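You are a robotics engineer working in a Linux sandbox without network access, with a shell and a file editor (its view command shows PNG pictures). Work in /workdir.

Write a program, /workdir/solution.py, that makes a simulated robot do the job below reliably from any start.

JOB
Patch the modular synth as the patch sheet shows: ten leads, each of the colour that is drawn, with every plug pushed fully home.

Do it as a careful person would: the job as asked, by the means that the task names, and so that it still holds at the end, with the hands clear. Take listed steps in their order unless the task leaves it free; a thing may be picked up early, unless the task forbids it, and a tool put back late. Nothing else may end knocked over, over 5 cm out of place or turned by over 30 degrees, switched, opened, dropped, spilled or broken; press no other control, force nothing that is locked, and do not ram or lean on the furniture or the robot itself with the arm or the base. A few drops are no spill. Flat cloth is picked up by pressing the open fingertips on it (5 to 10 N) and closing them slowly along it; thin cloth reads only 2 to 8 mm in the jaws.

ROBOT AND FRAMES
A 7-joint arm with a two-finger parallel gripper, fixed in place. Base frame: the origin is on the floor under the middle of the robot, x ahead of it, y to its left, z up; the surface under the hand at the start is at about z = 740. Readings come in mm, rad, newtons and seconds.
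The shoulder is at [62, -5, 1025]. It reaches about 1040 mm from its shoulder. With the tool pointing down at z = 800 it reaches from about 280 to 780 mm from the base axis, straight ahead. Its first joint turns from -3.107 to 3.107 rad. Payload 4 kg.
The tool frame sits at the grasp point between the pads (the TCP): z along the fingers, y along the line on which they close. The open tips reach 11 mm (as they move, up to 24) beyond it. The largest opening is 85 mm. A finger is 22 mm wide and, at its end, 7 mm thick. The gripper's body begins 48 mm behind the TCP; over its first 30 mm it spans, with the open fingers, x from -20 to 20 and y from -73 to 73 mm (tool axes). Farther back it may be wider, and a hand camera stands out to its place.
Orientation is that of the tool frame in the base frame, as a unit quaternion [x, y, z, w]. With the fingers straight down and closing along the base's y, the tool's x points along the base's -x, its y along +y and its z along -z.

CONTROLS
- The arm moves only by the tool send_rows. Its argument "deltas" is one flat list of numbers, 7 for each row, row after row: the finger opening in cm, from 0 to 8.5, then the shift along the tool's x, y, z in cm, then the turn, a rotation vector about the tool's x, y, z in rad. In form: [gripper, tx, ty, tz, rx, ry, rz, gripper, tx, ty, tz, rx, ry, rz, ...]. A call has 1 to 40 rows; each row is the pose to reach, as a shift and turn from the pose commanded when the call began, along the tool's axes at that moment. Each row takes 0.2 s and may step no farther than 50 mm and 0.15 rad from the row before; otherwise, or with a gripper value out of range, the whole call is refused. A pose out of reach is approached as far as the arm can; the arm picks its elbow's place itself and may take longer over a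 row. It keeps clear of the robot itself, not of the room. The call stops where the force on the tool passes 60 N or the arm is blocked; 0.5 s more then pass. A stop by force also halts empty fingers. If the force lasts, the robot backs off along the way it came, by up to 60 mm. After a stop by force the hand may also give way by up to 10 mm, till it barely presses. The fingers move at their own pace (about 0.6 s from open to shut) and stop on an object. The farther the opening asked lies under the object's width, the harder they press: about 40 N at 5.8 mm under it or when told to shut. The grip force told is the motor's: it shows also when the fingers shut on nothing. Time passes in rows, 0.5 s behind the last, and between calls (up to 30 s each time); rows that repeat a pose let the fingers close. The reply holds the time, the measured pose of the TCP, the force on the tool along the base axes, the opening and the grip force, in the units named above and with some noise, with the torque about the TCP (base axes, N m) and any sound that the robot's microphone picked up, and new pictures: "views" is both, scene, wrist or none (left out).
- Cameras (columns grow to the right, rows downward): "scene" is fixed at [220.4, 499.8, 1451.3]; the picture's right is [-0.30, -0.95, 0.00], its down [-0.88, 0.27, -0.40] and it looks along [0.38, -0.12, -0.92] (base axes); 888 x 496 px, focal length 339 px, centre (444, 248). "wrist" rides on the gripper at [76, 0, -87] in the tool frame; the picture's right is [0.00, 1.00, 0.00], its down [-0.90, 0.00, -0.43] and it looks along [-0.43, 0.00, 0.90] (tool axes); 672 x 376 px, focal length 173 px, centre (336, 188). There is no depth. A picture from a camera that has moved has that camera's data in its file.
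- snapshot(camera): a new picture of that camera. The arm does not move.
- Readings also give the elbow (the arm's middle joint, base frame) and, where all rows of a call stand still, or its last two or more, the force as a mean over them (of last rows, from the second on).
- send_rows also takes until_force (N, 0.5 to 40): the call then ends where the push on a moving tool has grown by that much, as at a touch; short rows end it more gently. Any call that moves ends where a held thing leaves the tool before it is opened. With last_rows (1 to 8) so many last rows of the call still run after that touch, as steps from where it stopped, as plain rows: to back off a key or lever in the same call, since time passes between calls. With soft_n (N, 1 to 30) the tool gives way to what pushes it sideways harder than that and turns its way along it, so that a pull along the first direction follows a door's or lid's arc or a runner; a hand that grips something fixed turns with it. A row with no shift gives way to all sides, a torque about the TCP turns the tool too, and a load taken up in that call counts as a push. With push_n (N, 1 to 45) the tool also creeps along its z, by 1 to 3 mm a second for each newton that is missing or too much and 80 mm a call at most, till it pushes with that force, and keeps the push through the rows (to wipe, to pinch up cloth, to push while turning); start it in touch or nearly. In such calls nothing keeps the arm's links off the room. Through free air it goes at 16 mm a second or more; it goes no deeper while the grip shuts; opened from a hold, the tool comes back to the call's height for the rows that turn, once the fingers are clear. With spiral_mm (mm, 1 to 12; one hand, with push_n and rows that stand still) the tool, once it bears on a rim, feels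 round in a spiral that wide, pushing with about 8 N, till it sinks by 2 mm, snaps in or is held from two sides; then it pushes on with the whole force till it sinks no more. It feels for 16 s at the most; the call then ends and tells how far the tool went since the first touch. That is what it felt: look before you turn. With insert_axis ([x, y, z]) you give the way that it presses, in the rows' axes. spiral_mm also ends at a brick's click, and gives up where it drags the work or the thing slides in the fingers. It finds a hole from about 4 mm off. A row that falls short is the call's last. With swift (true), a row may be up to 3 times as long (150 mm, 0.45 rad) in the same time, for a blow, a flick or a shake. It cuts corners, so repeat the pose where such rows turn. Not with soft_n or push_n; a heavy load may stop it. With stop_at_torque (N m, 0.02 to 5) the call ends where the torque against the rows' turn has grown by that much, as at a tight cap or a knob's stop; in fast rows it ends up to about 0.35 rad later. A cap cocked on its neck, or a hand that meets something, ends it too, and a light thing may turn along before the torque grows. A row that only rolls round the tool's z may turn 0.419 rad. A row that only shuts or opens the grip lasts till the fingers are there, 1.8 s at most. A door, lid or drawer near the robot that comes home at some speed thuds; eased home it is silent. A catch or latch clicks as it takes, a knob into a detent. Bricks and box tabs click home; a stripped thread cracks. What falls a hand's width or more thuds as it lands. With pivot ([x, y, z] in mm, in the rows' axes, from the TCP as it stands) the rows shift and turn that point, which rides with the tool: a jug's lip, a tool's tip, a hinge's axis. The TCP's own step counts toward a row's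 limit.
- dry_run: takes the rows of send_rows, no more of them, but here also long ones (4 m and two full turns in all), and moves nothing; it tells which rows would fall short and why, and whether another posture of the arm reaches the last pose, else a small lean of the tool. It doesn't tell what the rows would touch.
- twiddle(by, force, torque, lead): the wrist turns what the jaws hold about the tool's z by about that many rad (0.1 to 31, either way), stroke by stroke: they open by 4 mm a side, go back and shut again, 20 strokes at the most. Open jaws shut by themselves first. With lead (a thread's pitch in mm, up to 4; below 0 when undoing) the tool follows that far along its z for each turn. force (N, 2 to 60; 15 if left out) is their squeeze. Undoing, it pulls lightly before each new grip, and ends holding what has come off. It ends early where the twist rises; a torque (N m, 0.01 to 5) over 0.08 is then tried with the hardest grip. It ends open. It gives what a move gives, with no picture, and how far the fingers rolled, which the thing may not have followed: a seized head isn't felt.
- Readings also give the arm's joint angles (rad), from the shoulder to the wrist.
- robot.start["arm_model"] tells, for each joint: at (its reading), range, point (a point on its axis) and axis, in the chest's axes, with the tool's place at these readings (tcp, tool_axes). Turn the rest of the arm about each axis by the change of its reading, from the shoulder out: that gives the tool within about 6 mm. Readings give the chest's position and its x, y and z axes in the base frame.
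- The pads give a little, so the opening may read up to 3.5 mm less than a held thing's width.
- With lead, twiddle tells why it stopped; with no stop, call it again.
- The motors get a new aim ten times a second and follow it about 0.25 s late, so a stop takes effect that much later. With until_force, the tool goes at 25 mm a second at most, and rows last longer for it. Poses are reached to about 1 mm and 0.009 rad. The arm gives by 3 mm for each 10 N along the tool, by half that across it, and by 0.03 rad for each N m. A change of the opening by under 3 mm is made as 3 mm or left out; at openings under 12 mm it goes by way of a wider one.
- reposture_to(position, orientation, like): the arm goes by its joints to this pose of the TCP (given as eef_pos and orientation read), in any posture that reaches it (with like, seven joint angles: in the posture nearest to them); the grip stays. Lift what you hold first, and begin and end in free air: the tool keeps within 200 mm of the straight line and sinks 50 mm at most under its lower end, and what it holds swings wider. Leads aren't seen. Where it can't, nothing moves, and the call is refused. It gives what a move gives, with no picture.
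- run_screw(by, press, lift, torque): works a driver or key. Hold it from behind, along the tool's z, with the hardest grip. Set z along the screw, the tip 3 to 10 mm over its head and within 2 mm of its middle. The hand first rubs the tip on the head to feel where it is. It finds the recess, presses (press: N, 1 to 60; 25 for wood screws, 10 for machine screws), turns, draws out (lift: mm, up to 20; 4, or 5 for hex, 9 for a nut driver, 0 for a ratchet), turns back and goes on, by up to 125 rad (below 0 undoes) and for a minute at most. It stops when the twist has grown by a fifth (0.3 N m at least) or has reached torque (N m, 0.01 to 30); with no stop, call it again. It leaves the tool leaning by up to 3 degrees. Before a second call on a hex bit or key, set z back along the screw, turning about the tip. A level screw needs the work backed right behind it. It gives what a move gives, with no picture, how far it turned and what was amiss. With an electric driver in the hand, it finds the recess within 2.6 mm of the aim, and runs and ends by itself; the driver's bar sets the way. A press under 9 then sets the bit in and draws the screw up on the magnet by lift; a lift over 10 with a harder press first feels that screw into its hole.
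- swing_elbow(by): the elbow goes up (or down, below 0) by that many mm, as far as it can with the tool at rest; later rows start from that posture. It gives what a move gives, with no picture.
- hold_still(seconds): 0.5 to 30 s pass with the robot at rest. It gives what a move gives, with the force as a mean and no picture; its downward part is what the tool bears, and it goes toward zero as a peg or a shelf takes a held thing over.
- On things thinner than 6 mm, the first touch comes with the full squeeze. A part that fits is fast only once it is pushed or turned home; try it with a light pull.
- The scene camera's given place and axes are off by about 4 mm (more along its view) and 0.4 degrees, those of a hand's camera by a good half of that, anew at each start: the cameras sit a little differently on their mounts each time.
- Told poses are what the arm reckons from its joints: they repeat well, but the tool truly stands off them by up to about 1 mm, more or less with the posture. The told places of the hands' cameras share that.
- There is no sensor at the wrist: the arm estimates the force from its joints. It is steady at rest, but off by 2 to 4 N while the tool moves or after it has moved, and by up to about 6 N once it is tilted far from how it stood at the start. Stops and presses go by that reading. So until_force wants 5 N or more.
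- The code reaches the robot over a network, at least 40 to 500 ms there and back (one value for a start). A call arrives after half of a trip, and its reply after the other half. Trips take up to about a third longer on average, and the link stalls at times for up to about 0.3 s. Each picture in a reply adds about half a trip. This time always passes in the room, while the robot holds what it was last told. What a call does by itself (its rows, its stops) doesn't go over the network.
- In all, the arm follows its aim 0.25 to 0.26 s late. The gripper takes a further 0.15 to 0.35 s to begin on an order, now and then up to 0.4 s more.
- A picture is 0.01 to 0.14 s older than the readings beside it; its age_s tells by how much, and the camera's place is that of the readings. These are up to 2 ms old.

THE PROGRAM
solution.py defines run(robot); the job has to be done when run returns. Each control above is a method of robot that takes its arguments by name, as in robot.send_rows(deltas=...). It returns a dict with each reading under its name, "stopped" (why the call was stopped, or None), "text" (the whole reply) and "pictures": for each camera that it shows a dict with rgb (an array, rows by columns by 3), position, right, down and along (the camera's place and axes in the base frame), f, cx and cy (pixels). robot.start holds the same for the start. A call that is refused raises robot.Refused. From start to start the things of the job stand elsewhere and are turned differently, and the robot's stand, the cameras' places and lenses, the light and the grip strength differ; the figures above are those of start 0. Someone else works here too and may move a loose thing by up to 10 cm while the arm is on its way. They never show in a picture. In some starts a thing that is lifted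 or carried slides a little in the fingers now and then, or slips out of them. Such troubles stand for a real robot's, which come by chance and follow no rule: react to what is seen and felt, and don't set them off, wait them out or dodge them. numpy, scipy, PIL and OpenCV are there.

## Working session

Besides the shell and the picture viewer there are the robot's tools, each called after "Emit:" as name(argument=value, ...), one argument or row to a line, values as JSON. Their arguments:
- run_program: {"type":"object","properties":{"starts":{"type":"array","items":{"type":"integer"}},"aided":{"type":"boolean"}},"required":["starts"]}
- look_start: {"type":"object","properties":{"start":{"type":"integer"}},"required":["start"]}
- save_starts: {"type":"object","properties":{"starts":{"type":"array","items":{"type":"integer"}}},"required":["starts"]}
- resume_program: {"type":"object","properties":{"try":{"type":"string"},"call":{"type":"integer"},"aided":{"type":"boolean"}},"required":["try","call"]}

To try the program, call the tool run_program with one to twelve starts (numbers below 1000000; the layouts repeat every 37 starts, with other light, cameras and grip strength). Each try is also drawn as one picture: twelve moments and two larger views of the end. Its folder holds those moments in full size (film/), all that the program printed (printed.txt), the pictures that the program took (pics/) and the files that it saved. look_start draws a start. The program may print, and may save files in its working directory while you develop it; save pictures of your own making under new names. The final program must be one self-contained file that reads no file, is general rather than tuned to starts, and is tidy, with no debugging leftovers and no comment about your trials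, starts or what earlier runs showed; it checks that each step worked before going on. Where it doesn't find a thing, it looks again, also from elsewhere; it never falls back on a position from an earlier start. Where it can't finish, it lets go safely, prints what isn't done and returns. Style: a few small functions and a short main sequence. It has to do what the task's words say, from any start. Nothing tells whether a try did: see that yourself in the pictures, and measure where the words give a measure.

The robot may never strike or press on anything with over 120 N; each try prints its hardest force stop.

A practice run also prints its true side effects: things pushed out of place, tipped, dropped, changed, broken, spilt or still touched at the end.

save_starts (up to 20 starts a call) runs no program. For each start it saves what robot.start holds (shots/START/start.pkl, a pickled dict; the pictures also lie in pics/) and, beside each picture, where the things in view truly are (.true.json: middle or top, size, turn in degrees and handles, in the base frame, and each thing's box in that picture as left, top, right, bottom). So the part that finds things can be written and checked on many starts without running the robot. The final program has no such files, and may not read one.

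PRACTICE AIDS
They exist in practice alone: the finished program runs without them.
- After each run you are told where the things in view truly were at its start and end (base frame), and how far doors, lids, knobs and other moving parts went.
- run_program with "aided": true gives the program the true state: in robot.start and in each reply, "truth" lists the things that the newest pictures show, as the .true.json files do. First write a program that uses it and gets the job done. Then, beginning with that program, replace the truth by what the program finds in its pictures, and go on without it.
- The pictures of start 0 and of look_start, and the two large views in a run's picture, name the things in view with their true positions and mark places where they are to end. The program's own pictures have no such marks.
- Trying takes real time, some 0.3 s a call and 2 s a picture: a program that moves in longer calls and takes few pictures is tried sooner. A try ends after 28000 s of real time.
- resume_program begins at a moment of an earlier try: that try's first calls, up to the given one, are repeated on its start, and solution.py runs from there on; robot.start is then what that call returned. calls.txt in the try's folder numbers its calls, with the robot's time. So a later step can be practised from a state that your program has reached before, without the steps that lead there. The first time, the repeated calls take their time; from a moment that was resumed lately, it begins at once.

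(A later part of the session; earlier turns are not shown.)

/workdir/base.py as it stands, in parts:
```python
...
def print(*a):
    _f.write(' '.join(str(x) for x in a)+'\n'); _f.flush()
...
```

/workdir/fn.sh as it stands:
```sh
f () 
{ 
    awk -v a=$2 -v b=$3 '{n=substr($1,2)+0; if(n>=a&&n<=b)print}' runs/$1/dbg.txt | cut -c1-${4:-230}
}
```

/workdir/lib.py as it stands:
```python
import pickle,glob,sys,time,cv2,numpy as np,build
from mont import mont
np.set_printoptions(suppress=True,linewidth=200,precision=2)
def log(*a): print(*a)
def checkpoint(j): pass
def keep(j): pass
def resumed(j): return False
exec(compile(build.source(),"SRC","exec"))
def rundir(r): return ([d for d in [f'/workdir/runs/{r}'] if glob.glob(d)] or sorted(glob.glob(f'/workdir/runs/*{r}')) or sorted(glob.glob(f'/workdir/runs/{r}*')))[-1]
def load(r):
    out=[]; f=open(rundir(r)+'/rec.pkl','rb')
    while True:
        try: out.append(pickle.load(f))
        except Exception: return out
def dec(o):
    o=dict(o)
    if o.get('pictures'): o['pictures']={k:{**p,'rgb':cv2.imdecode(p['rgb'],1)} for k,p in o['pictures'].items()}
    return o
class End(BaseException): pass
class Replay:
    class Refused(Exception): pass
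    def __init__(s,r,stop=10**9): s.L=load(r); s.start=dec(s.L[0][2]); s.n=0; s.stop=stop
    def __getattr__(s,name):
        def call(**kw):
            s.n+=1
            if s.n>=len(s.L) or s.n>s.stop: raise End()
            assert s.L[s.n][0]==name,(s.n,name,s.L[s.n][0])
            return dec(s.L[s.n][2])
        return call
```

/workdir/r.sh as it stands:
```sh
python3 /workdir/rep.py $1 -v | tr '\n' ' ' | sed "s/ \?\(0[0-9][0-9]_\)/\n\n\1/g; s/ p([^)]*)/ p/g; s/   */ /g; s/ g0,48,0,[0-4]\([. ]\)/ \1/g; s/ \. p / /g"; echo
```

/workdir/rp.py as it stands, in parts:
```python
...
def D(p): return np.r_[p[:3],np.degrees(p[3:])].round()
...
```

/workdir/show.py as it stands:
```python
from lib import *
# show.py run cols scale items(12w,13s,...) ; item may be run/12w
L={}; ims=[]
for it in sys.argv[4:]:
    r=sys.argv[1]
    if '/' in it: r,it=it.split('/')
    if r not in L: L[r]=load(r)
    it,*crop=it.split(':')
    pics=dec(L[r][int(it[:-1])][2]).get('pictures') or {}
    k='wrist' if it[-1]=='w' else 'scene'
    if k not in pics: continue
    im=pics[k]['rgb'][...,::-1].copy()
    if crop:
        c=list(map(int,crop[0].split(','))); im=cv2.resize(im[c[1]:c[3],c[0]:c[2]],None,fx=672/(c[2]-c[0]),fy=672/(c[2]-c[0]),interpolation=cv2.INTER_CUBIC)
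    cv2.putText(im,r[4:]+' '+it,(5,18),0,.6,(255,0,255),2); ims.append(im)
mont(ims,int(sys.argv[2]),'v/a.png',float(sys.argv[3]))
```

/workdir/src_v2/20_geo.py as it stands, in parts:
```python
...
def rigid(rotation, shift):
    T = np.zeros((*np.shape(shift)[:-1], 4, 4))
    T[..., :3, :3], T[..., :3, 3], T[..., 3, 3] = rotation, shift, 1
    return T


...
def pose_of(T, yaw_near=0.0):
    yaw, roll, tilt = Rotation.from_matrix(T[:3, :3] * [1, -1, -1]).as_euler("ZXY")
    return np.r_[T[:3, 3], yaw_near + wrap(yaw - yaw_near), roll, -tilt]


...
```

```bash
cd /workdir && sh r.sh 019; ls runs | tail -12; ls runs/019* | head -80
```

```text
019_start0 1903s 2889r 26:gP5 g0,12,0,1 59:rP4 g-170,23,0,0 90:gP3 g0,-24,0,8 121:yP2 g0,12,0,0 151:bP1 g0,12,0,0 183:yL2 g0,0,0,0 RG 212:yL2 .. p 251:yU0 ... p p 297:wL3 g0,12,0,0 RG 329:wL3 370:wU1 g0,42,0,0. p 408:bL4 g0,12,0,1 RG 439:bL4 480:bU2 . !499:the plug slipped! 523:bU2 g-20,48,0,3. p 558:bL5 g10,48,0,5. p p 598:yL6 .. p 632:yU3 669:wL7 g-180,24,0,0 RG 701:wL7 736:wU5 g0,36,5,0.. p 775:rL8 g10,42,0,5. p 809:rU4 g0,36,2,0. p <847:SHIFTED[-0.59 2.5 0. -2.86 0.34 0. ]> 847:gL9 g0,12,0,1 RG 877:gL9 g10,48,0,2.. p 916:gU6 955:bU9 g10,36,1,1. p p 997:rL10 g180,15,0,0 RG 1027:rL10 g-10,48,0,6. p 1062:rU8 1101:gL11 g0,36,0,1.. p 1137:gU7 g0,36,0,0. p !1162:the move fell short (None)! DONE

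019_start1 2315s 3815r 26:gP5 g0,-12,0,2 59:rP4 g-180,13,0,0 89:gP3 g0,-24,0,2 120:yP2 g0,12,0,3 150:bP1 g0,12,0,2 181:yL2 g0,-12,0,0 RG 211:yL2 248:yU0 284:wL3 g0,-12,0,0 RG 313:wL3 351:wU1 386:bL4 g0,-12,0,2 RG 416:bL4 454:bU2 g0,42,0,0. p p 495:bL5 g0,12,0,0 RG 524:bL5 g0,48,0,6. p 562:yL6 604:yU3 g-10,36,3,5.............................. !682:the pin did not find the jack! 706:yU3 g-180,-12,17,23 !717:the move fell short (stopped in row 1:! 735:yU3 g0,48,4,0. p 767:wL7 g-180,1,0,0 RG 796:wL7 g0,48,0,18 !807:something is under the fingers! 822:wL7 g0,48,0,14 !833:something is under the fingers! 848:wL7 884:wU5 g0,36,0,1. p 921:rL8 g-180,12,0,0 RG 955:rL8 991:rU4 1025:gL9 g10,48,0,0... p 1073:gU6 1108:bU9 g10,12,5,0 RG 1142:bU9 g-180,8,10,3 RG 1174:bU9 g-10,36,38,0 !1188:no way to the jack! 1209:bU9 g0,36,6,0. p 1243:rL10 1281:rU8 g-10,48,0,0. p 1319:gL11 1352:gU7 p p p p !1394:the plug did not snap in! 1416:gU7 g10,36,9,3. p p DONE

019_start10 2129s 3244r 24:gP5 g170,24,0,16 61:rP4 g0,0,0,2 94:gP3 g0,-24,0,3 125:yP2 g0,12,0,1 157:bP1 g0,12,0,0 189:yL2 g0,0,0,0 RG 219:yL2 g0,42,0,0. p 262:yU0 297:wL3 g0,-12,0,0 RG 326:wL3 364:wU1 p 405:bL4 g0,-24,0,15 RG 435:bL4 g-10,48,0,8. p 468:bU2 g0,48,0,7. p 504:bL5 543:yL6 580:yU3 g-10,48,0,1. p 618:wL7 g0,-24,0,0 RG 649:wL7 g0,42,0,0. p 685:wU5 721:rL8 g0,36,0,10. p 757:rU4 p 798:gL9 g-10,42,0,2. p 835:gU6 871:bU9 g-170,36,0,0 RG 902:bU9 g-180,36,0,0 RG 932:bU9 g-180,33,1,0 RG 962:bU9 g0,12,2,0 RG 998:bU9 g20,36,22,7. p p 1035:rL10 g0,48,0,6. p 1074:rU8 1110:gL11 g-10,48,0,2. p 1145:gU7 g10,24,2,0 RG 1179:gU7 g0,36,14,1. p <1214:RELOCATE> DONE

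019_start12 2242s 2976r 25:gP5 g0,-24,0,5 58:rP4 g-180,16,0,14 91:gP3 g0,-24,0,7 125:yP2 g0,0,0,0 155:bP1 g0,0,0,0 187:yL2 g0,0,0,0 RG 216:yL2 g0,42,0,30 !229:something is under the fingers! 245:yL2 g0,42,0,31 !258:something is under the fingers! 273:yL2 g0,42,0,31 !285:something is under the fingers! 301:yL2 g0,42,0,29... p 342:yU0 p 383:wL3 g0,0,0,0 RG 414:wL3 449:wU1 482:bL4 g10,48,0,3. p 516:bU2 g0,42,0,0.. p 556:bL5 .... p 600:yL6 634:yU3 g0,42,0,0. p 672:wL7 g-180,12,0,0 RG 702:wL7 740:wU5 g0,36,5,0. p 777:rL8 g0,0,0,1 RG 806:rL8 g0,48,0,5. p 844:rU4 .. p 883:gL9 g0,42,0,2.... p 927:gU6 g0,36,9,0. p 963:bU9 g-170,15,0,0 RG 997:bU9 g-180,40,0,0 RG 1029:bU9 g-180,24,0,0 RG 1057:bU9 g-180,36,1,0 RG 1089:bU9 g-180,24,0,0 RG 1117:bU9 g-180,32,0,0 RG 1147:bU9 g-180,23,0,0 RG 1175:bU9 g-170,24,0,0 RG !1203:final too many tries at one jack!

019_start23 2242s 3136r 24:gP5 g0,-12,0,15 57:rP4 g-150,32,0,20 !66:no way to a lane! 81:gP4 g0,-24,0,15 113:rP3 g180,26,0,0 142:yP2 g0,0,0,0 172:bP1 g-180,28,0,6 206:yL2 g0,0,0,0 RG 235:yL2 270:yU0 g0,48,1,0. p 310:wL3 g0,0,0,0 RG 340:wL3 g10,48,0,0. p 374:wU1 412:bL4 g0,0,0,5 RG 441:bL4 487:bU2 g0,36,3,0. p 523:bL5 g0,12,0,3 RG 556:bL5 g10,48,0,1. p p 597:yL6 g10,48,0,0. p 631:yU3 g10,42,0,0. p p 674:wL7 g-180,12,0,0 RG 704:wL7 741:wU5 g0,36,5,0. p 777:rL8 811:rU4 ... p 853:gL9 g0,48,0,7. p 886:gU6 p 929:bU9 g-180,49,0,0 RG 963:bU9 g20,42,10,2. p p 1004:rL10 1040:rU8 g20,48,0,0. p 1078:gL11 g0,48,0,7. p 1110:gU7 DONE

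019_start3 1914s 2866r 25:gP5 g0,-24,0,15 58:rP4 g-180,13,0,0 89:gP3 g0,0,0,24 120:yP2 g0,0,0,0 150:bP1 g-180,11,0,0 186:yL2 g0,0,0,0 RG 216:yL2 251:yU0 288:wL3 g10,48,0,0. p 323:wU1 g0,36,1,0. p 359:bL4 g0,0,0,5 RG 389:bL4 425:bU2 461:bL5 496:yL6 g0,12,0,0 RG 527:yL6 g0,42,0,1. p 568:yU3 g-10,36,4,0 <584:pop>. p <604:EMPTY[(0, 6), (0, 6), (0, 6), (1, 3), (0, 6), (0, 6), (0, 6)]> 604:yL6 g-20,48,17,2. p 641:wL7 g-180,36,0,0 RG 670:wL7 g0,48,0,10. p 708:wU5 g10,36,4,0. p 745:rL8 g0,-24,0,2 RG 774:rL8 g-0,48,0,12. p 812:rU4 g0,36,10,0. p 847:gL9 g0,12,0,9 RG 876:gL9 g0,48,0,8. p 916:gU6 g0,36,3,0. p 952:bU9 g0,36,0,0. p 990:rL10 g0,48,0,10. p p 1031:rU8 g0,36,2,0. p 1067:gL11 g10,48,0,1. p 1106:gU7 DONE

019_start4 2330s 3435r 24:gP5 g0,0,0,7 57:rP4 g-180,1,0,0 88:gP3 g0,0,0,13 119:yP2 g0,0,0,1 150:bP1 g0,-12,0,0 181:yL2 g0,0,0,0 RG 211:yL2 p 251:yU0 g0,48,1,0. p p 292:wL3 g0,0,0,0 RG 322:wL3 360:wU1 p 401:bL4 g0,48,0,15. p 437:bU2 g0,36,1,0. p 474:bL5 g0,0,0,2 !485:the fingers closed to 0.0 mm, not on o! 499:bL5 g0,0,0,1 RG 529:bL5 563:yL6 603:yU3 g0,36,3,0. p <639:RELOCATE> <639:SHIFTED[-15.61 17.35 -0.46 -28.45 5.26 -0.46]> 639:wL7 g0,-12,0,0 RG 668:wL7 702:wU5 p 743:rL8 g10,48,0,2. p 778:rU4 816:gL9 g0,36,0,1. p 851:gU6 g0,24,0,0 RG 883:gU6 922:bU9 g10,36,2,2. p p 963:rL10 g0,0,0,0 RG 996:rL10 g-20,48,0,3.. p 1033:rU8 g-180,30,0,0 RG 1066:rU8 g-10,48,0,12.. p 1105:gL11 g0,48,0,9. p 1137:gU7 g0,36,4,0. p !1163:the plug did not snap in! 1179:gU7 g-180,18,45,22 <1190:pop> RG !1194:the move fell short (None)! !1198:final the move fell short (None)!

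019_start8 1558s 1768r 27:gP5 g0,-12,0,4 60:rP4 g-10,24,0,0 93:gP3 g0,0,0,16 125:yP2 g0,36,0,0 155:bP1 g0,-24,0,2 188:yL2 g0,0,0,0 RG 218:yL2 g0,48,0,25 !231:something is under the fingers! 247:yL2 g0,48,0,25 !259:something is under the fingers! 274:yL2 g0,36,0,0... p 313:yU0 352:wL3 g0,-12,0,0 RG 382:wL3 g10,48,0,0. p p 419:wU1 456:bL4 g0,-24,0,0 RG 485:bL4 525:bU2 g0,36,8,0. p 562:bL5 g10,48,0,3. p 605:yL6 g0,-12,1,6 !616:the fingers closed to 0.0 mm, not on o! 632:yL6 g-180,27,0,15 !642:something is under the fingers! 657:yL6 g-180,28,0,13 !666:something is under the fingers! 681:yL6 g-180,27,0,13 !690:something is under the fingers! 706:yL6 g180,28,0,12 !715:something is under the fingers! 731:yL6 g10,48,51,32 !743:something is under the fingers! 758:yL6 g-180,12,0,14 !766:something is under the fingers! 782:yL6 g10,48,40,43 !790:something is under the fingers! !806:final too many tries at one jack! 
018_start10
018_start12
018_start3
018_start8
019_start0
019_start1
019_start10
019_start12
019_start23
019_start3
019_start4
019_start8
runs/019_start0:
calls.txt
cords_1027.pkl
cords_1062.pkl
cords_1101.pkl
cords_1137.pkl
cords_1177.pkl
cords_121.pkl
cords_151.pkl
cords_183.pkl
cords_212.pkl
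cords_251.pkl
cords_26.pkl
cords_297.pkl
cords_329.pkl
cords_370.pkl
cords_408.pkl
cords_439.pkl
cords_480.pkl
cords_523.pkl
cords_558.pkl
cords_59.pkl
cords_598.pkl
cords_632.pkl
cords_669.pkl
cords_701.pkl
cords_736.pkl
cords_775.pkl
cords_809.pkl
cords_847.pkl
cords_877.pkl
cords_90.pkl
cords_916.pkl
cords_955.pkl
cords_997.pkl
dbg.txt
film
film.png
pics
printed.txt
rec.pkl
solution.py
state_1027.pkl
state_1062.pkl
state_1101.pkl
state_1137.pkl
state_121.pkl
state_151.pkl
state_183.pkl
state_212.pkl
state_251.pkl
state_26.pkl
state_297.pkl
state_329.pkl
state_370.pkl
state_408.pkl
state_439.pkl
state_480.pkl
state_523.pkl
state_558.pkl
state_59.pkl
state_598.pkl
state_632.pkl
state_669.pkl
state_701.pkl
state_736.pkl
state_775.pkl
state_809.pkl
state_847.pkl
state_877.pkl
state_90.pkl
state_916.pkl
state_955.pkl
state_997.pkl

runs/019_start1:
calls.txt
cords_1025.pkl
cords_1073.pkl
cords_1108.pkl
```

View /workdir/runs/019_start0/film.png

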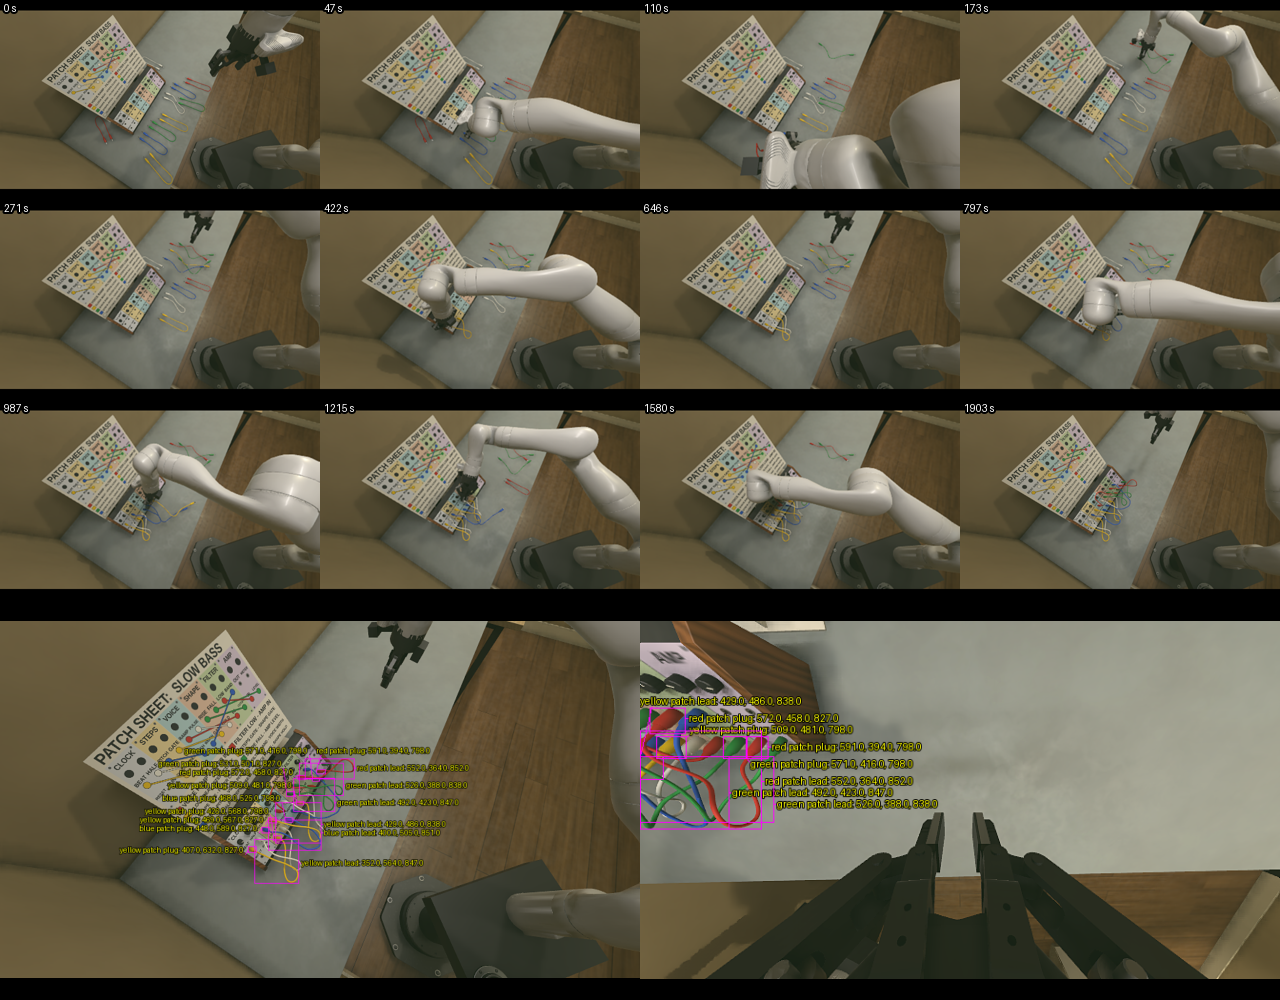

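```bash
cd /workdir && ls runs/019_start0/film runs/019_start0/pics | head -30; cat runs/019_start0/printed.txt; tail -5 runs/019_start0/calls.txt; ls runs/019_start0 | grep -v "pkl"
```

```text
runs/019_start0/film:
00_0s.png
01_47s.png
02_110s.png
03_173s.png
04_271s.png
05_422s.png
06_646s.png
07_797s.png
08_987s.png
09_1215s.png
10_1580s.png
11_1903s.png

runs/019_start0/pics:
000_scene.json
000_scene.png
000_wrist.json
000_wrist.png
003_wrist.json
003_wrist.png
006_wrist.json
006_wrist.png
008_wrist.json
008_wrist.png
011_wrist.json
011_wrist.png
013_wrist.json
013_wrist.png
017_wrist.json
1173 1898.6 s send_rows
1174 1898.8 s dry_run
1175 1900.9 s send_rows
1176 1901.1 s dry_run
1177 1903.1 s send_rows
calls.txt
dbg.txt
film
film.png
pics
printed.txt
solution.py
```

```bash
cd /workdir && . ./fn.sh; f 019_start10 1145 1214 200; cat > t37.py <<'E'
from rp import *
def tr(run,state,a,b):
    L=load(run); W=pickle.load(open(f'runs/{run}/state_{state}.pkl','rb'))[1]['work']
    for i in range(a,b+1):
        n,kw,o=L[i]
        if n=='dry_run': continue
        T=np.linalg.inv(W)@rigid(Rotation.from_quat(o['orientation']).as_matrix(),o['eef_pos'])
        print(i,n[:5],len(kw.get('deltas',[]))//7,kw.get('until_force') or '',D(pose_of(T)),'F',(W[:3,:3].T@o['ft_force']).round(0),'M',(W[:3,:3].T@o['torque']).round(1),'w',o['grip_width'],'P' if o.get('pictures') else '',o.get('heard') or '',(o['stopped'] or '')[:60])
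if __name__=='__main__': tr(sys.argv[1],*map(int,sys.argv[2:5]))
E
python3 t37.py 019_start10 1179 1179 1214
```

```text
[1145 2009s 2945r] fit [ 0.12  0.19 -0.   -0.  ] 14 0.17
[1145 2009s 2946r] STEP green (1, 7) [ 1.55  0.71  0.09  1.13  0.04  1.19 -0.73]
[1145 2009s 2947r] loose green [-216.24 -145.72    9.72   -2.7     0.59]
[1145 2009s 2947r] end [-217.11 -144.54    8.32]
[1152 2021s 2959r] swing 165 [ 1.93  0.66  1.    2.25 -0.28  0.48 -2.58]
[1155 2028s 2965r] close [-216.24 -145.72    9.72   -2.7     0.31    0.59] 3 [-216.98 -146.42    9.16   -2.71    0.25    0.77] [-217.07 -146.51    9.26   -2.7     0.24    0.77]
[1156 2028s 2966r] grasp [10. 24.] 2 0
[1158 2032s 2968r] lowered False [0.58 0.53 0.5 ] [-0.49 -0.78 -0.4 ]
[1160 2035s 2978r] held [-0.54 -0.04 -0.01] 0.64 10.8
[1160 2035s 2978r] regrasp [ 0.84 -0.04 20.2 ] 10.8
[1163 2044s 3004r] lowered False [0.85 1.25 0.09] [-1.26 -1.99 -1.9 ]
[1165 2047s 3013r] swing 76 [ 0.9   0.73  0.45  1.76  0.14  0.83 -1.95]
[1179 2067s 3041r] fit [0.3  0.18 0.   0.17] 15 0.14
[1179 2067s 3042r] STEP green (1, 7) [ 1.25  0.78 -0.56  1.11  0.52  1.28 -1.02]
[1179 2067s 3043r] loose green [-143.59 -273.41    6.26   -1.8     0.56]
[1179 2067s 3043r] end [-142.87 -275.81    9.43]
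[1187 2086s 3062r] close [-143.59 -273.41    6.26   -1.8     0.03    0.56] 3 [-143.55 -274.12    5.79   -1.79   -0.03    0.8 ] [-143.55 -274.09    5.69   -1.79   -0.01    0.8 ]
[1188 2086s 3063r] grasp [ 0. 36.] 14 1
[1190 2090s 3074r] lowered False [ 0.45  0.01 -0.78] [-0.05 -2.19 -0.9 ]
[1192 2093s 3088r] held [-2.73  0.31  0.02] 0.88 11.2
[1197 2104s 3135r] poke [0. 0.] [-0.59 -0.68  5.81] 3.6 False 11.2
[1198 2107s 3153r] HEARD snap
[1198 2107s 3153r] push [-0.2  -0.44 16.09] 17.3 snap 10.8
[1201 2112s 3174r] swing 67 [ 0.68  0.58 -0.44  1.56  0.47  0.77 -0.55]
[1214 2129s 3243r] RELOCATE
[1214 2129s 3244r] DONE
1179 send_ 7  [-92. 250. 213.  -0.  -0.   8.] F [ 1. -2. -2.] M [ 0.3 -0.1 -0.1] w 22.0 P  
1181 send_ 12  [-121.  -81.  171.  -71.    0.   26.] F [-1. -2. -1.] M [ 0.2 -0.2  0.2] w 22.0   
1182 send_ 10  [-134. -231.   85. -103.   -0.   34.] F [-0. -3. -2.] M [ 0.1 -0.3  0. ] w 22.0 P  
1184 send_ 8  [-163. -224.   79. -103.   23.   34.] F [-2. -2. -2.] M [ 0.2 -0.3  0.1] w 22.0 P  
1186 send_ 11  [-103. -238.   79. -103.  -23.   34.] F [-2. -2. -1.] M [-0.1 -0.3  0.1] w 22.0 P  
1187 send_ 3  [-134. -231.   85. -103.    0.   35.] F [-1. -2. -2.] M [ 0.1 -0.3  0. ] w 22.0   
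1189 send_ 3  [-141. -261.   39. -103.    0.   36.] F [-1. -3. -2.] M [ 0.2 -0.1  0.3] w 22.0   
1190 send_ 6 6 [-140. -261.   26. -102.    0.   36.] F [-0. -2. -1.] M [ 0.  -0.1  0.1] w 22.0   
1191 send_ 2  [-140. -261.   26. -102.    0.   36.] F [ 0. -2.  0.] M [ 0. -0. -0.] w 11.2   
1192 send_ 5  [-134. -230.   84. -102.   -0.   36.] F [-2. -2. -2.] M [-0.2 -0.4  0.2] w 11.2 P  
1194 send_ 12  [ -72. -137.  184.  -51.    0.    7.] F [ 0. -2. -2.] M [-0.1 -0.1 -0.4] w 11.2   
1195 send_ 12  [ 13. -43. 125.   0.   0.  -9.] F [ 0. -1. -1.] M [-0.1 -0.1 -0.1] w 11.2   
1196 send_ 2  [ 15. -44. 123.   0.   0.  -9.] F [-1. -2. -0.] M [-0.  -0.  -0.1] w 11.2   
1197 send_ 8 9 [ 22. -44. 117.   0.   0.  -9.] F [-3. -2.  2.] M [ 0.1 -0.4 -0.3] w 11.2   
1198 send_ 15 18 [ 29. -44. 110.   0.  -0. -10.] F [-13.  -3.  11.] M [-0.1  0.1 -0.1] w 10.8  snap 
1199 send_ 1  [ 29. -44. 110.   0.  -0.  -9.] F [-1. -2.  1.] M [-0.1 -0.1 -0.1] w 10.8   
1200 send_ 1  [ 28. -43. 109.   0.  -0.  -9.] F [-2. -0. -0.] M [-0.1 -0.1 -0.1] w 16.7   
1201 send_ 8  [ 16. -48. 195.  -1.  -0.  19.] F [ -5.  -8. -12.] M [ 0.5  0.  -0.2] w 16.7   
1202 swing 0  [ 16. -47. 197.  -0.  -0.  19.] F [ -4.  -7. -10.] M [ 0.5 -0.1 -0.2] w 17.3   
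1204 send_ 10  [-92. 249. 210.   0.  -1.   8.] F [ -2.  -5. -16.] M [-0.1 -0.1 -0.4] w 22.3 P  
1206 send_ 7  [-189.  122.  219.    1.    0.    9.] F [-0. -2. -2.] M [ 0.2 -0.1 -0.1] w 22.0 P  
1208 send_ 6  [-118.    3.  220.    1.    0.    9.] F [ 0. -1. -2.] M [-0.1  0.3 -0. ] w 22.0 P  
1210 send_ 6  [-187. -118.  219.    1.    0.    9.] F [-1. -1. -0.] M [ 0.2 -0.2 -0.2] w 22.0 P  
1212 send_ 7  [-105. -258.  219.    1.    0.    9.] F [-0.  0. -2.] M [-0.1 -0.  -0.1] w 22.0 P  
1214 send_ 7  [ -64. -417.  220.    1.    0.    9.] F [-1. -0. -2.] M [ 0.1 -0.1 -0.2] w 22.0 P  
```

```bash
cd /workdir && . ./fn.sh; f 019_start4 603 639 200; python3 t37.py 019_start4 603 603 630; echo; f 019_start3 568 604 200;  python3 t37.py 019_start3 568 568 594
```

```text
[603 1156s 1406r] fit [0.2  0.05 0.   0.  ] 56 0.13
[603 1156s 1407r] STEP yellow (1, 3) [-0.    0.93  0.    0.69 -0.11  1.42  0.8 ]
[603 1156s 1407r] loose yellow [-156.61 -107.63    6.84   -2.04    0.5 ]
[603 1156s 1407r] end [-155.4  -106.22    6.44]
[607 1168s 1418r] swing 130 [ 1.31  0.96  0.71  1.56  0.04  1.09 -2.04]
[612 1178s 1425r] close [-156.61 -107.63    6.84   -2.04   -0.05    0.5 ] 3 [-156.3  -108.45    5.53   -2.04   -0.      0.7 ] [-156.35 -108.68    5.5    -2.04   -0.01    0.7 ]
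[613 1178s 1427r] grasp [ 0. 36.] 3 0
[615 1183s 1430r] lowered False [ 0.51 -0.46 -0.45] [-1.98 -1.42 -0.5 ]
[617 1187s 1437r] held [ 0.11 -0.47  0.  ] 0.81 10.7
[622 1198s 1465r] poke [0. 0.] [-0.4  -0.63  4.52] 6.1 False 10.7
[623 1202s 1482r] HEARD snap
[623 1202s 1482r] push [-0.   -0.26 14.56] 1.4 snap 10.7
[626 1208s 1501r] swing 81 [ 0.51  0.6  -0.55  1.54  0.5   0.78 -0.46]
[639 1228s 1530r] RELOCATE
[639 1228s 1531r] fit [ 0.9  -0.31  0.    0.66] 49 0.24
[639 1228s 1531r] SHIFTED [-15.61  17.35  -0.46 -28.45   5.26  -0.46]
[639 1228s 1532r] STEP white (0, 7) [-0.1   0.95 -0.35  0.69  0.2   1.42  0.68]
[639 1228s 1533r] loose white [ 104.22 -311.53    9.53   -2.56    0.82] [  85.49 -283.34    9.58   -2.55    0.82] [ 156.77 -202.2    11.12   -1.59    0.65] [ 147.59 -289.18    6.15    0.36    0.42] [-
603 send_ 8  [ -69. -421.  214.    0.    0.    8.] F [-2. -1.  0.] M [ 0.3 -0.3  0.2] w 22.3 P  
605 send_ 12  [-108. -212.  215.  -69.    0.   13.] F [-2. -1.  0.] M [ 0.1 -0.3  0.3] w 22.3   
606 send_ 13  [-135.  -65.   83. -117.   -0.   39.] F [-2. -1.  1.] M [ 0.2 -0.3  0.4] w 22.3 P  
608 swing 0  [-135.  -65.   83. -117.   -0.   39.] F [-2. -1.  1.] M [ 0.1 -0.4  0.4] w 22.3   
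609 send_ 5  [-161.  -51.   77. -117.   23.   38.] F [-1. -2.  1.] M [ 0.2 -0.3  0.3] w 22.3 P  
611 send_ 11  [-108.  -78.   76. -117.  -23.   38.] F [-3.  1.  1.] M [-0.1 -0.5  0.4] w 22.3 P  
612 send_ 3  [-134.  -65.   83. -117.    0.   38.] F [-1. -2. -1.] M [ 0.2 -0.2  0.3] w 22.3   
614 send_ 3  [-150.  -97.   41. -117.    0.   36.] F [-2. -0.  0.] M [ 0.  -0.5  0.5] w 22.3   
615 send_ 6 6 [-150.  -97.   26. -116.    0.   36.] F [-2. -1. -0.] M [ 0.1 -0.2  0.3] w 22.3   
616 send_ 2  [-150.  -97.   26. -116.    0.   36.] F [-2. -1.  0.] M [ 0.1 -0.3  0.3] w 10.7   
617 send_ 5  [-136.  -68.   85. -116.    0.   36.] F [-1. -2. -1.] M [ 0.1 -0.3  0.3] w 10.7 P  
619 send_ 12  [-61.  17. 152. -47.   0.   9.] F [-0. -2. -1.] M [ 0.3 -0.1  0.2] w 10.7   
620 send_ 11  [ 12.  75. 128.   0.  -0.  -9.] F [-2. -3.  0.] M [ 0.4 -0.3  0.2] w 10.7   
621 send_ 2  [ 15.  75. 126.  -0.  -0.  -9.] F [-3. -3.  1.] M [ 0.4 -0.4  0.2] w 10.7   
622 send_ 8 9 [ 19.  75. 120.   0.  -0.  -9.] F [-7. -0.  2.] M [ 0.2 -0.2  0.2] w 10.7   
623 send_ 16 18 [ 27.  75. 113.   0.   0.  -9.] F [-4. -1. -2.] M [ 0.1 -0.3  0.2] w 10.7  snap stopped in row 16: the force on the tool changed by as much 
624 send_ 1  [ 26.  75. 113.   0.   0.  -9.] F [-3. -1. -3.] M [ 0.1 -0.1  0.2] w 10.7   
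625 send_ 1  [ 27.  74. 113.   0.   0.  -9.] F [-1. -1. -2.] M [ 0.2 -0.   0.2] w 16.8   
626 send_ 9  [ 16.  73. 202.  -0.   0.  20.] F [-3. -4. -5.] M [-0.  -0.1  0.2] w 16.5   
627 swing 0  [ 17.  72. 202.  -0.   0.  20.] F [-2. -5. -4.] M [-0.  -0.   0.2] w 16.5   
629 send_ 8  [-90. 252. 217.   0.  -0.   8.] F [ 0. -2. -1.] M [ 0.2 -0.3  0.3] w 22.3 P  

[568 936s 1225r] fit [0.02 0.22 0.   0.  ] 52 0.22
[568 936s 1225r] STEP yellow (1, 3) [ 0.01  0.72  0.02  1.12 -0.12  1.21  0.77]
[568 936s 1226r] loose yellow [-207.22 -145.9     6.13   -1.99    0.47]
[568 936s 1226r] end [-205.45 -140.04    8.72]
[576 953s 1242r] close [-207.22 -145.9     6.13   -1.99   -0.04    0.47] 2 [-206.66 -146.13    6.49   -1.98   -0.03    0.71] [-206.69 -146.1     6.37   -1.98   -0.03    0.71]
[577 953s 1243r] grasp [-10.  36.] 4 0
[579 958s 1250r] lowered False [-0.24  0.67  0.18] [0.46 0.66 0.4 ]
[580 960s 1254r] swing 133 [ 1.26  0.94  0.64  1.87  0.    0.83 -2.17]
[582 963s 1263r] held [ 0.95  0.11 -0.03] 0.75 11.2
[584 966s 1271r] HEARD pop
[587 973s 1283r] poke [0. 0.] [-0.3  -0.36  6.17] 6.5 False 11.2
[588 977s 1290r] HEARD snap
[588 977s 1290r] push [-1.31 -0.44 16.4 ] 21.7 snap 10.9
[591 981s 1295r] swing 65 [ 0.68  0.54 -0.45  1.6   0.49  0.76 -0.61]
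[604 997s 1309r] fit [0.04 0.3  0.   0.17] 49 0.16
[604 997s 1309r] EMPTY [(0, 6), (0, 6), (0, 6), (1, 3), (0, 6), (0, 6), (0, 6)]
[604 997s 1310r] STEP yellow (0, 6) [-0.03  0.73 -0.07  1.1  -0.05  1.21  0.74]
[604 997s 1311r] loose yellow [-162.49  127.84   10.      2.01    0.49]
[604 997s 1311r] end [-159.98  121.38   11.23]
568 send_ 7  [ -71. -420.  215.   -0.    0.    8.] F [-0.  1. -0.] M [-0.1  0.1  0.1] w 22.4 P  
571 send_ 12  [-161. -216.  215.  -80.   -0.    6.] F [-1.  0.  0.] M [-0.  -0.1  0. ] w 22.4   
572 send_ 12  [-200. -129.  124. -114.   -0.   12.] F [-2. -0.  1.] M [ 0.  -0.   0.1] w 22.4   
573 send_ 3  [-201. -129.   94. -114.   -0.   14.] F [ 1. -1.  2.] M [ 0.3  0.1 -0. ] w 22.4 P  
575 send_ 8  [-169. -143.   87. -114.  -23.   14.] F [ 0. -1. -1.] M [ 0.1  0.  -0.1] w 22.4 P  
576 send_ 6  [-200. -128.   94. -114.   -0.   14.] F [ 2. -1. -2.] M [ 0.2  0.2 -0. ] w 22.4   
578 send_ 6  [-201. -134.   40. -124.   -0.   36.] F [1. 0. 0.] M [-0.1  0.2  0.1] w 22.4   
579 send_ 6 6 [-201. -134.   27. -124.   -0.   36.] F [0. 1. 0.] M [-0.1  0.   0.1] w 22.4   
580 send_ 2  [-201. -134.   27. -124.   -0.   36.] F [1. 1. 1.] M [-0.2  0.1  0.2] w 11.2   
581 swing 0  [-201. -134.   27. -124.   -0.   36.] F [ 0.  1. -0.] M [-0.3  0.1  0.2] w 11.2   
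582 send_ 5  [-182. -108.   84. -124.   -0.   37.] F [-1. -1. -0.] M [ 0.1 -0.2  0. ] w 11.2 P  
584 send_ 12  [-84.  -5. 149. -53.  -0.  10.] F [-3. -1. -1.] M [ 0.  -0.4  0.1] w 11.2  pop 
585 send_ 12  [ 12.  74. 128.  -0.  -0.  -9.] F [-1. -1.  1.] M [ 0.1 -0.2  0.1] w 11.2   
586 send_ 2  [ 14.  74. 126.  -0.  -0.  -9.] F [-1. -1.  1.] M [ 0.1 -0.3  0.2] w 11.2   
587 send_ 8 9 [ 20.  75. 120.  -0.  -0.  -9.] F [-4.  1.  5.] M [ 0.2 -0.4  0. ] w 11.2   
588 send_ 15 18 [ 28.  76. 113.   0.  -0. -10.] F [-15.   1.  16.] M [ 0.1  0.1 -0.1] w 10.9  snap 
589 send_ 1  [ 27.  76. 113.  -0.  -0.  -9.] F [-3. -0.  5.] M [ 0.2 -0.2 -0. ] w 10.9   
590 send_ 1  [ 27.  75. 112.  -0.  -0.  -9.] F [-1. -1.  2.] M [ 0.1 -0.2 -0. ] w 16.7   
591 send_ 7  [ 18.  75. 204.  -0.  -0.  20.] F [-2. -0. -0.] M [ 0.1 -0.1  0.1] w 16.7   
592 swing 0  [ 18.  76. 204.  -0.  -0.  20.] F [-2. -1.  0.] M [ 0.2 -0.   0.2] w 16.7   
594 send_ 8  [-91. 250. 215.   0.   0.   8.] F [-0.  0.  1.] M [-0.1  0.  -0. ] w 21.8 P  
```

```bash
cd /workdir && python3 show.py 019_start10 2 1 1182w 1192w 1204w 1206w 1208w 1210w
```

```text
(no output)
```

View /workdir/v/a.png

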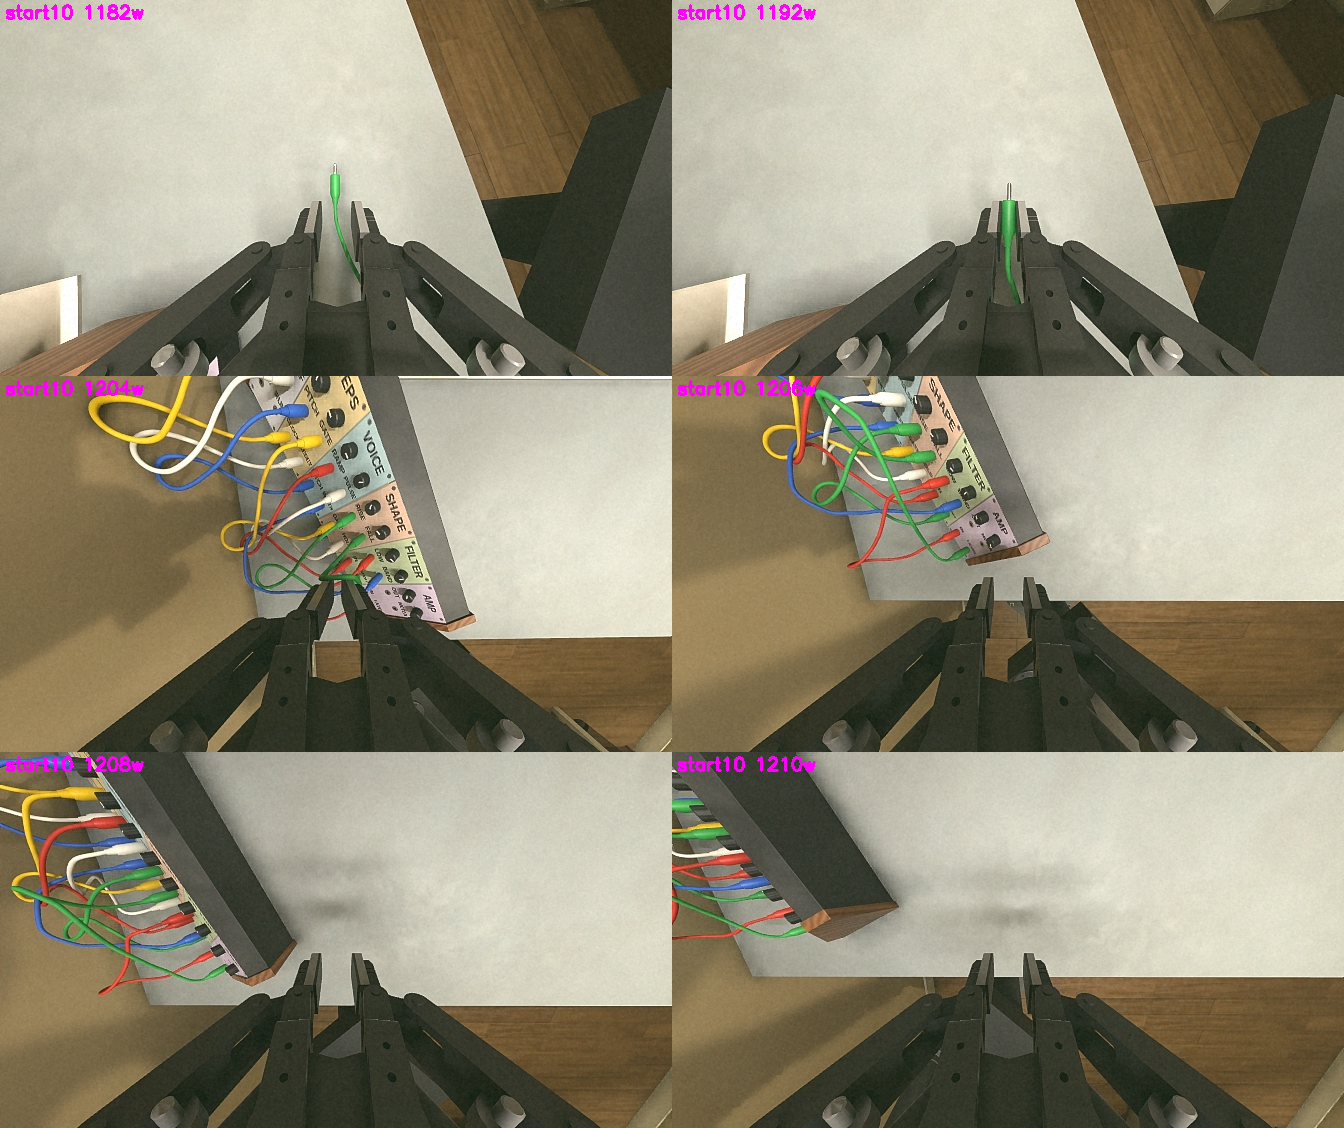

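```bash
cd /workdir && python3 show.py 019_start10 2 1 1204w:250,150,430,290 019_start4/629w:200,60,560,300 019_start4/617w:200,120,480,330 019_start4/631w:200,20,560,260
```

```text
(no output)
```

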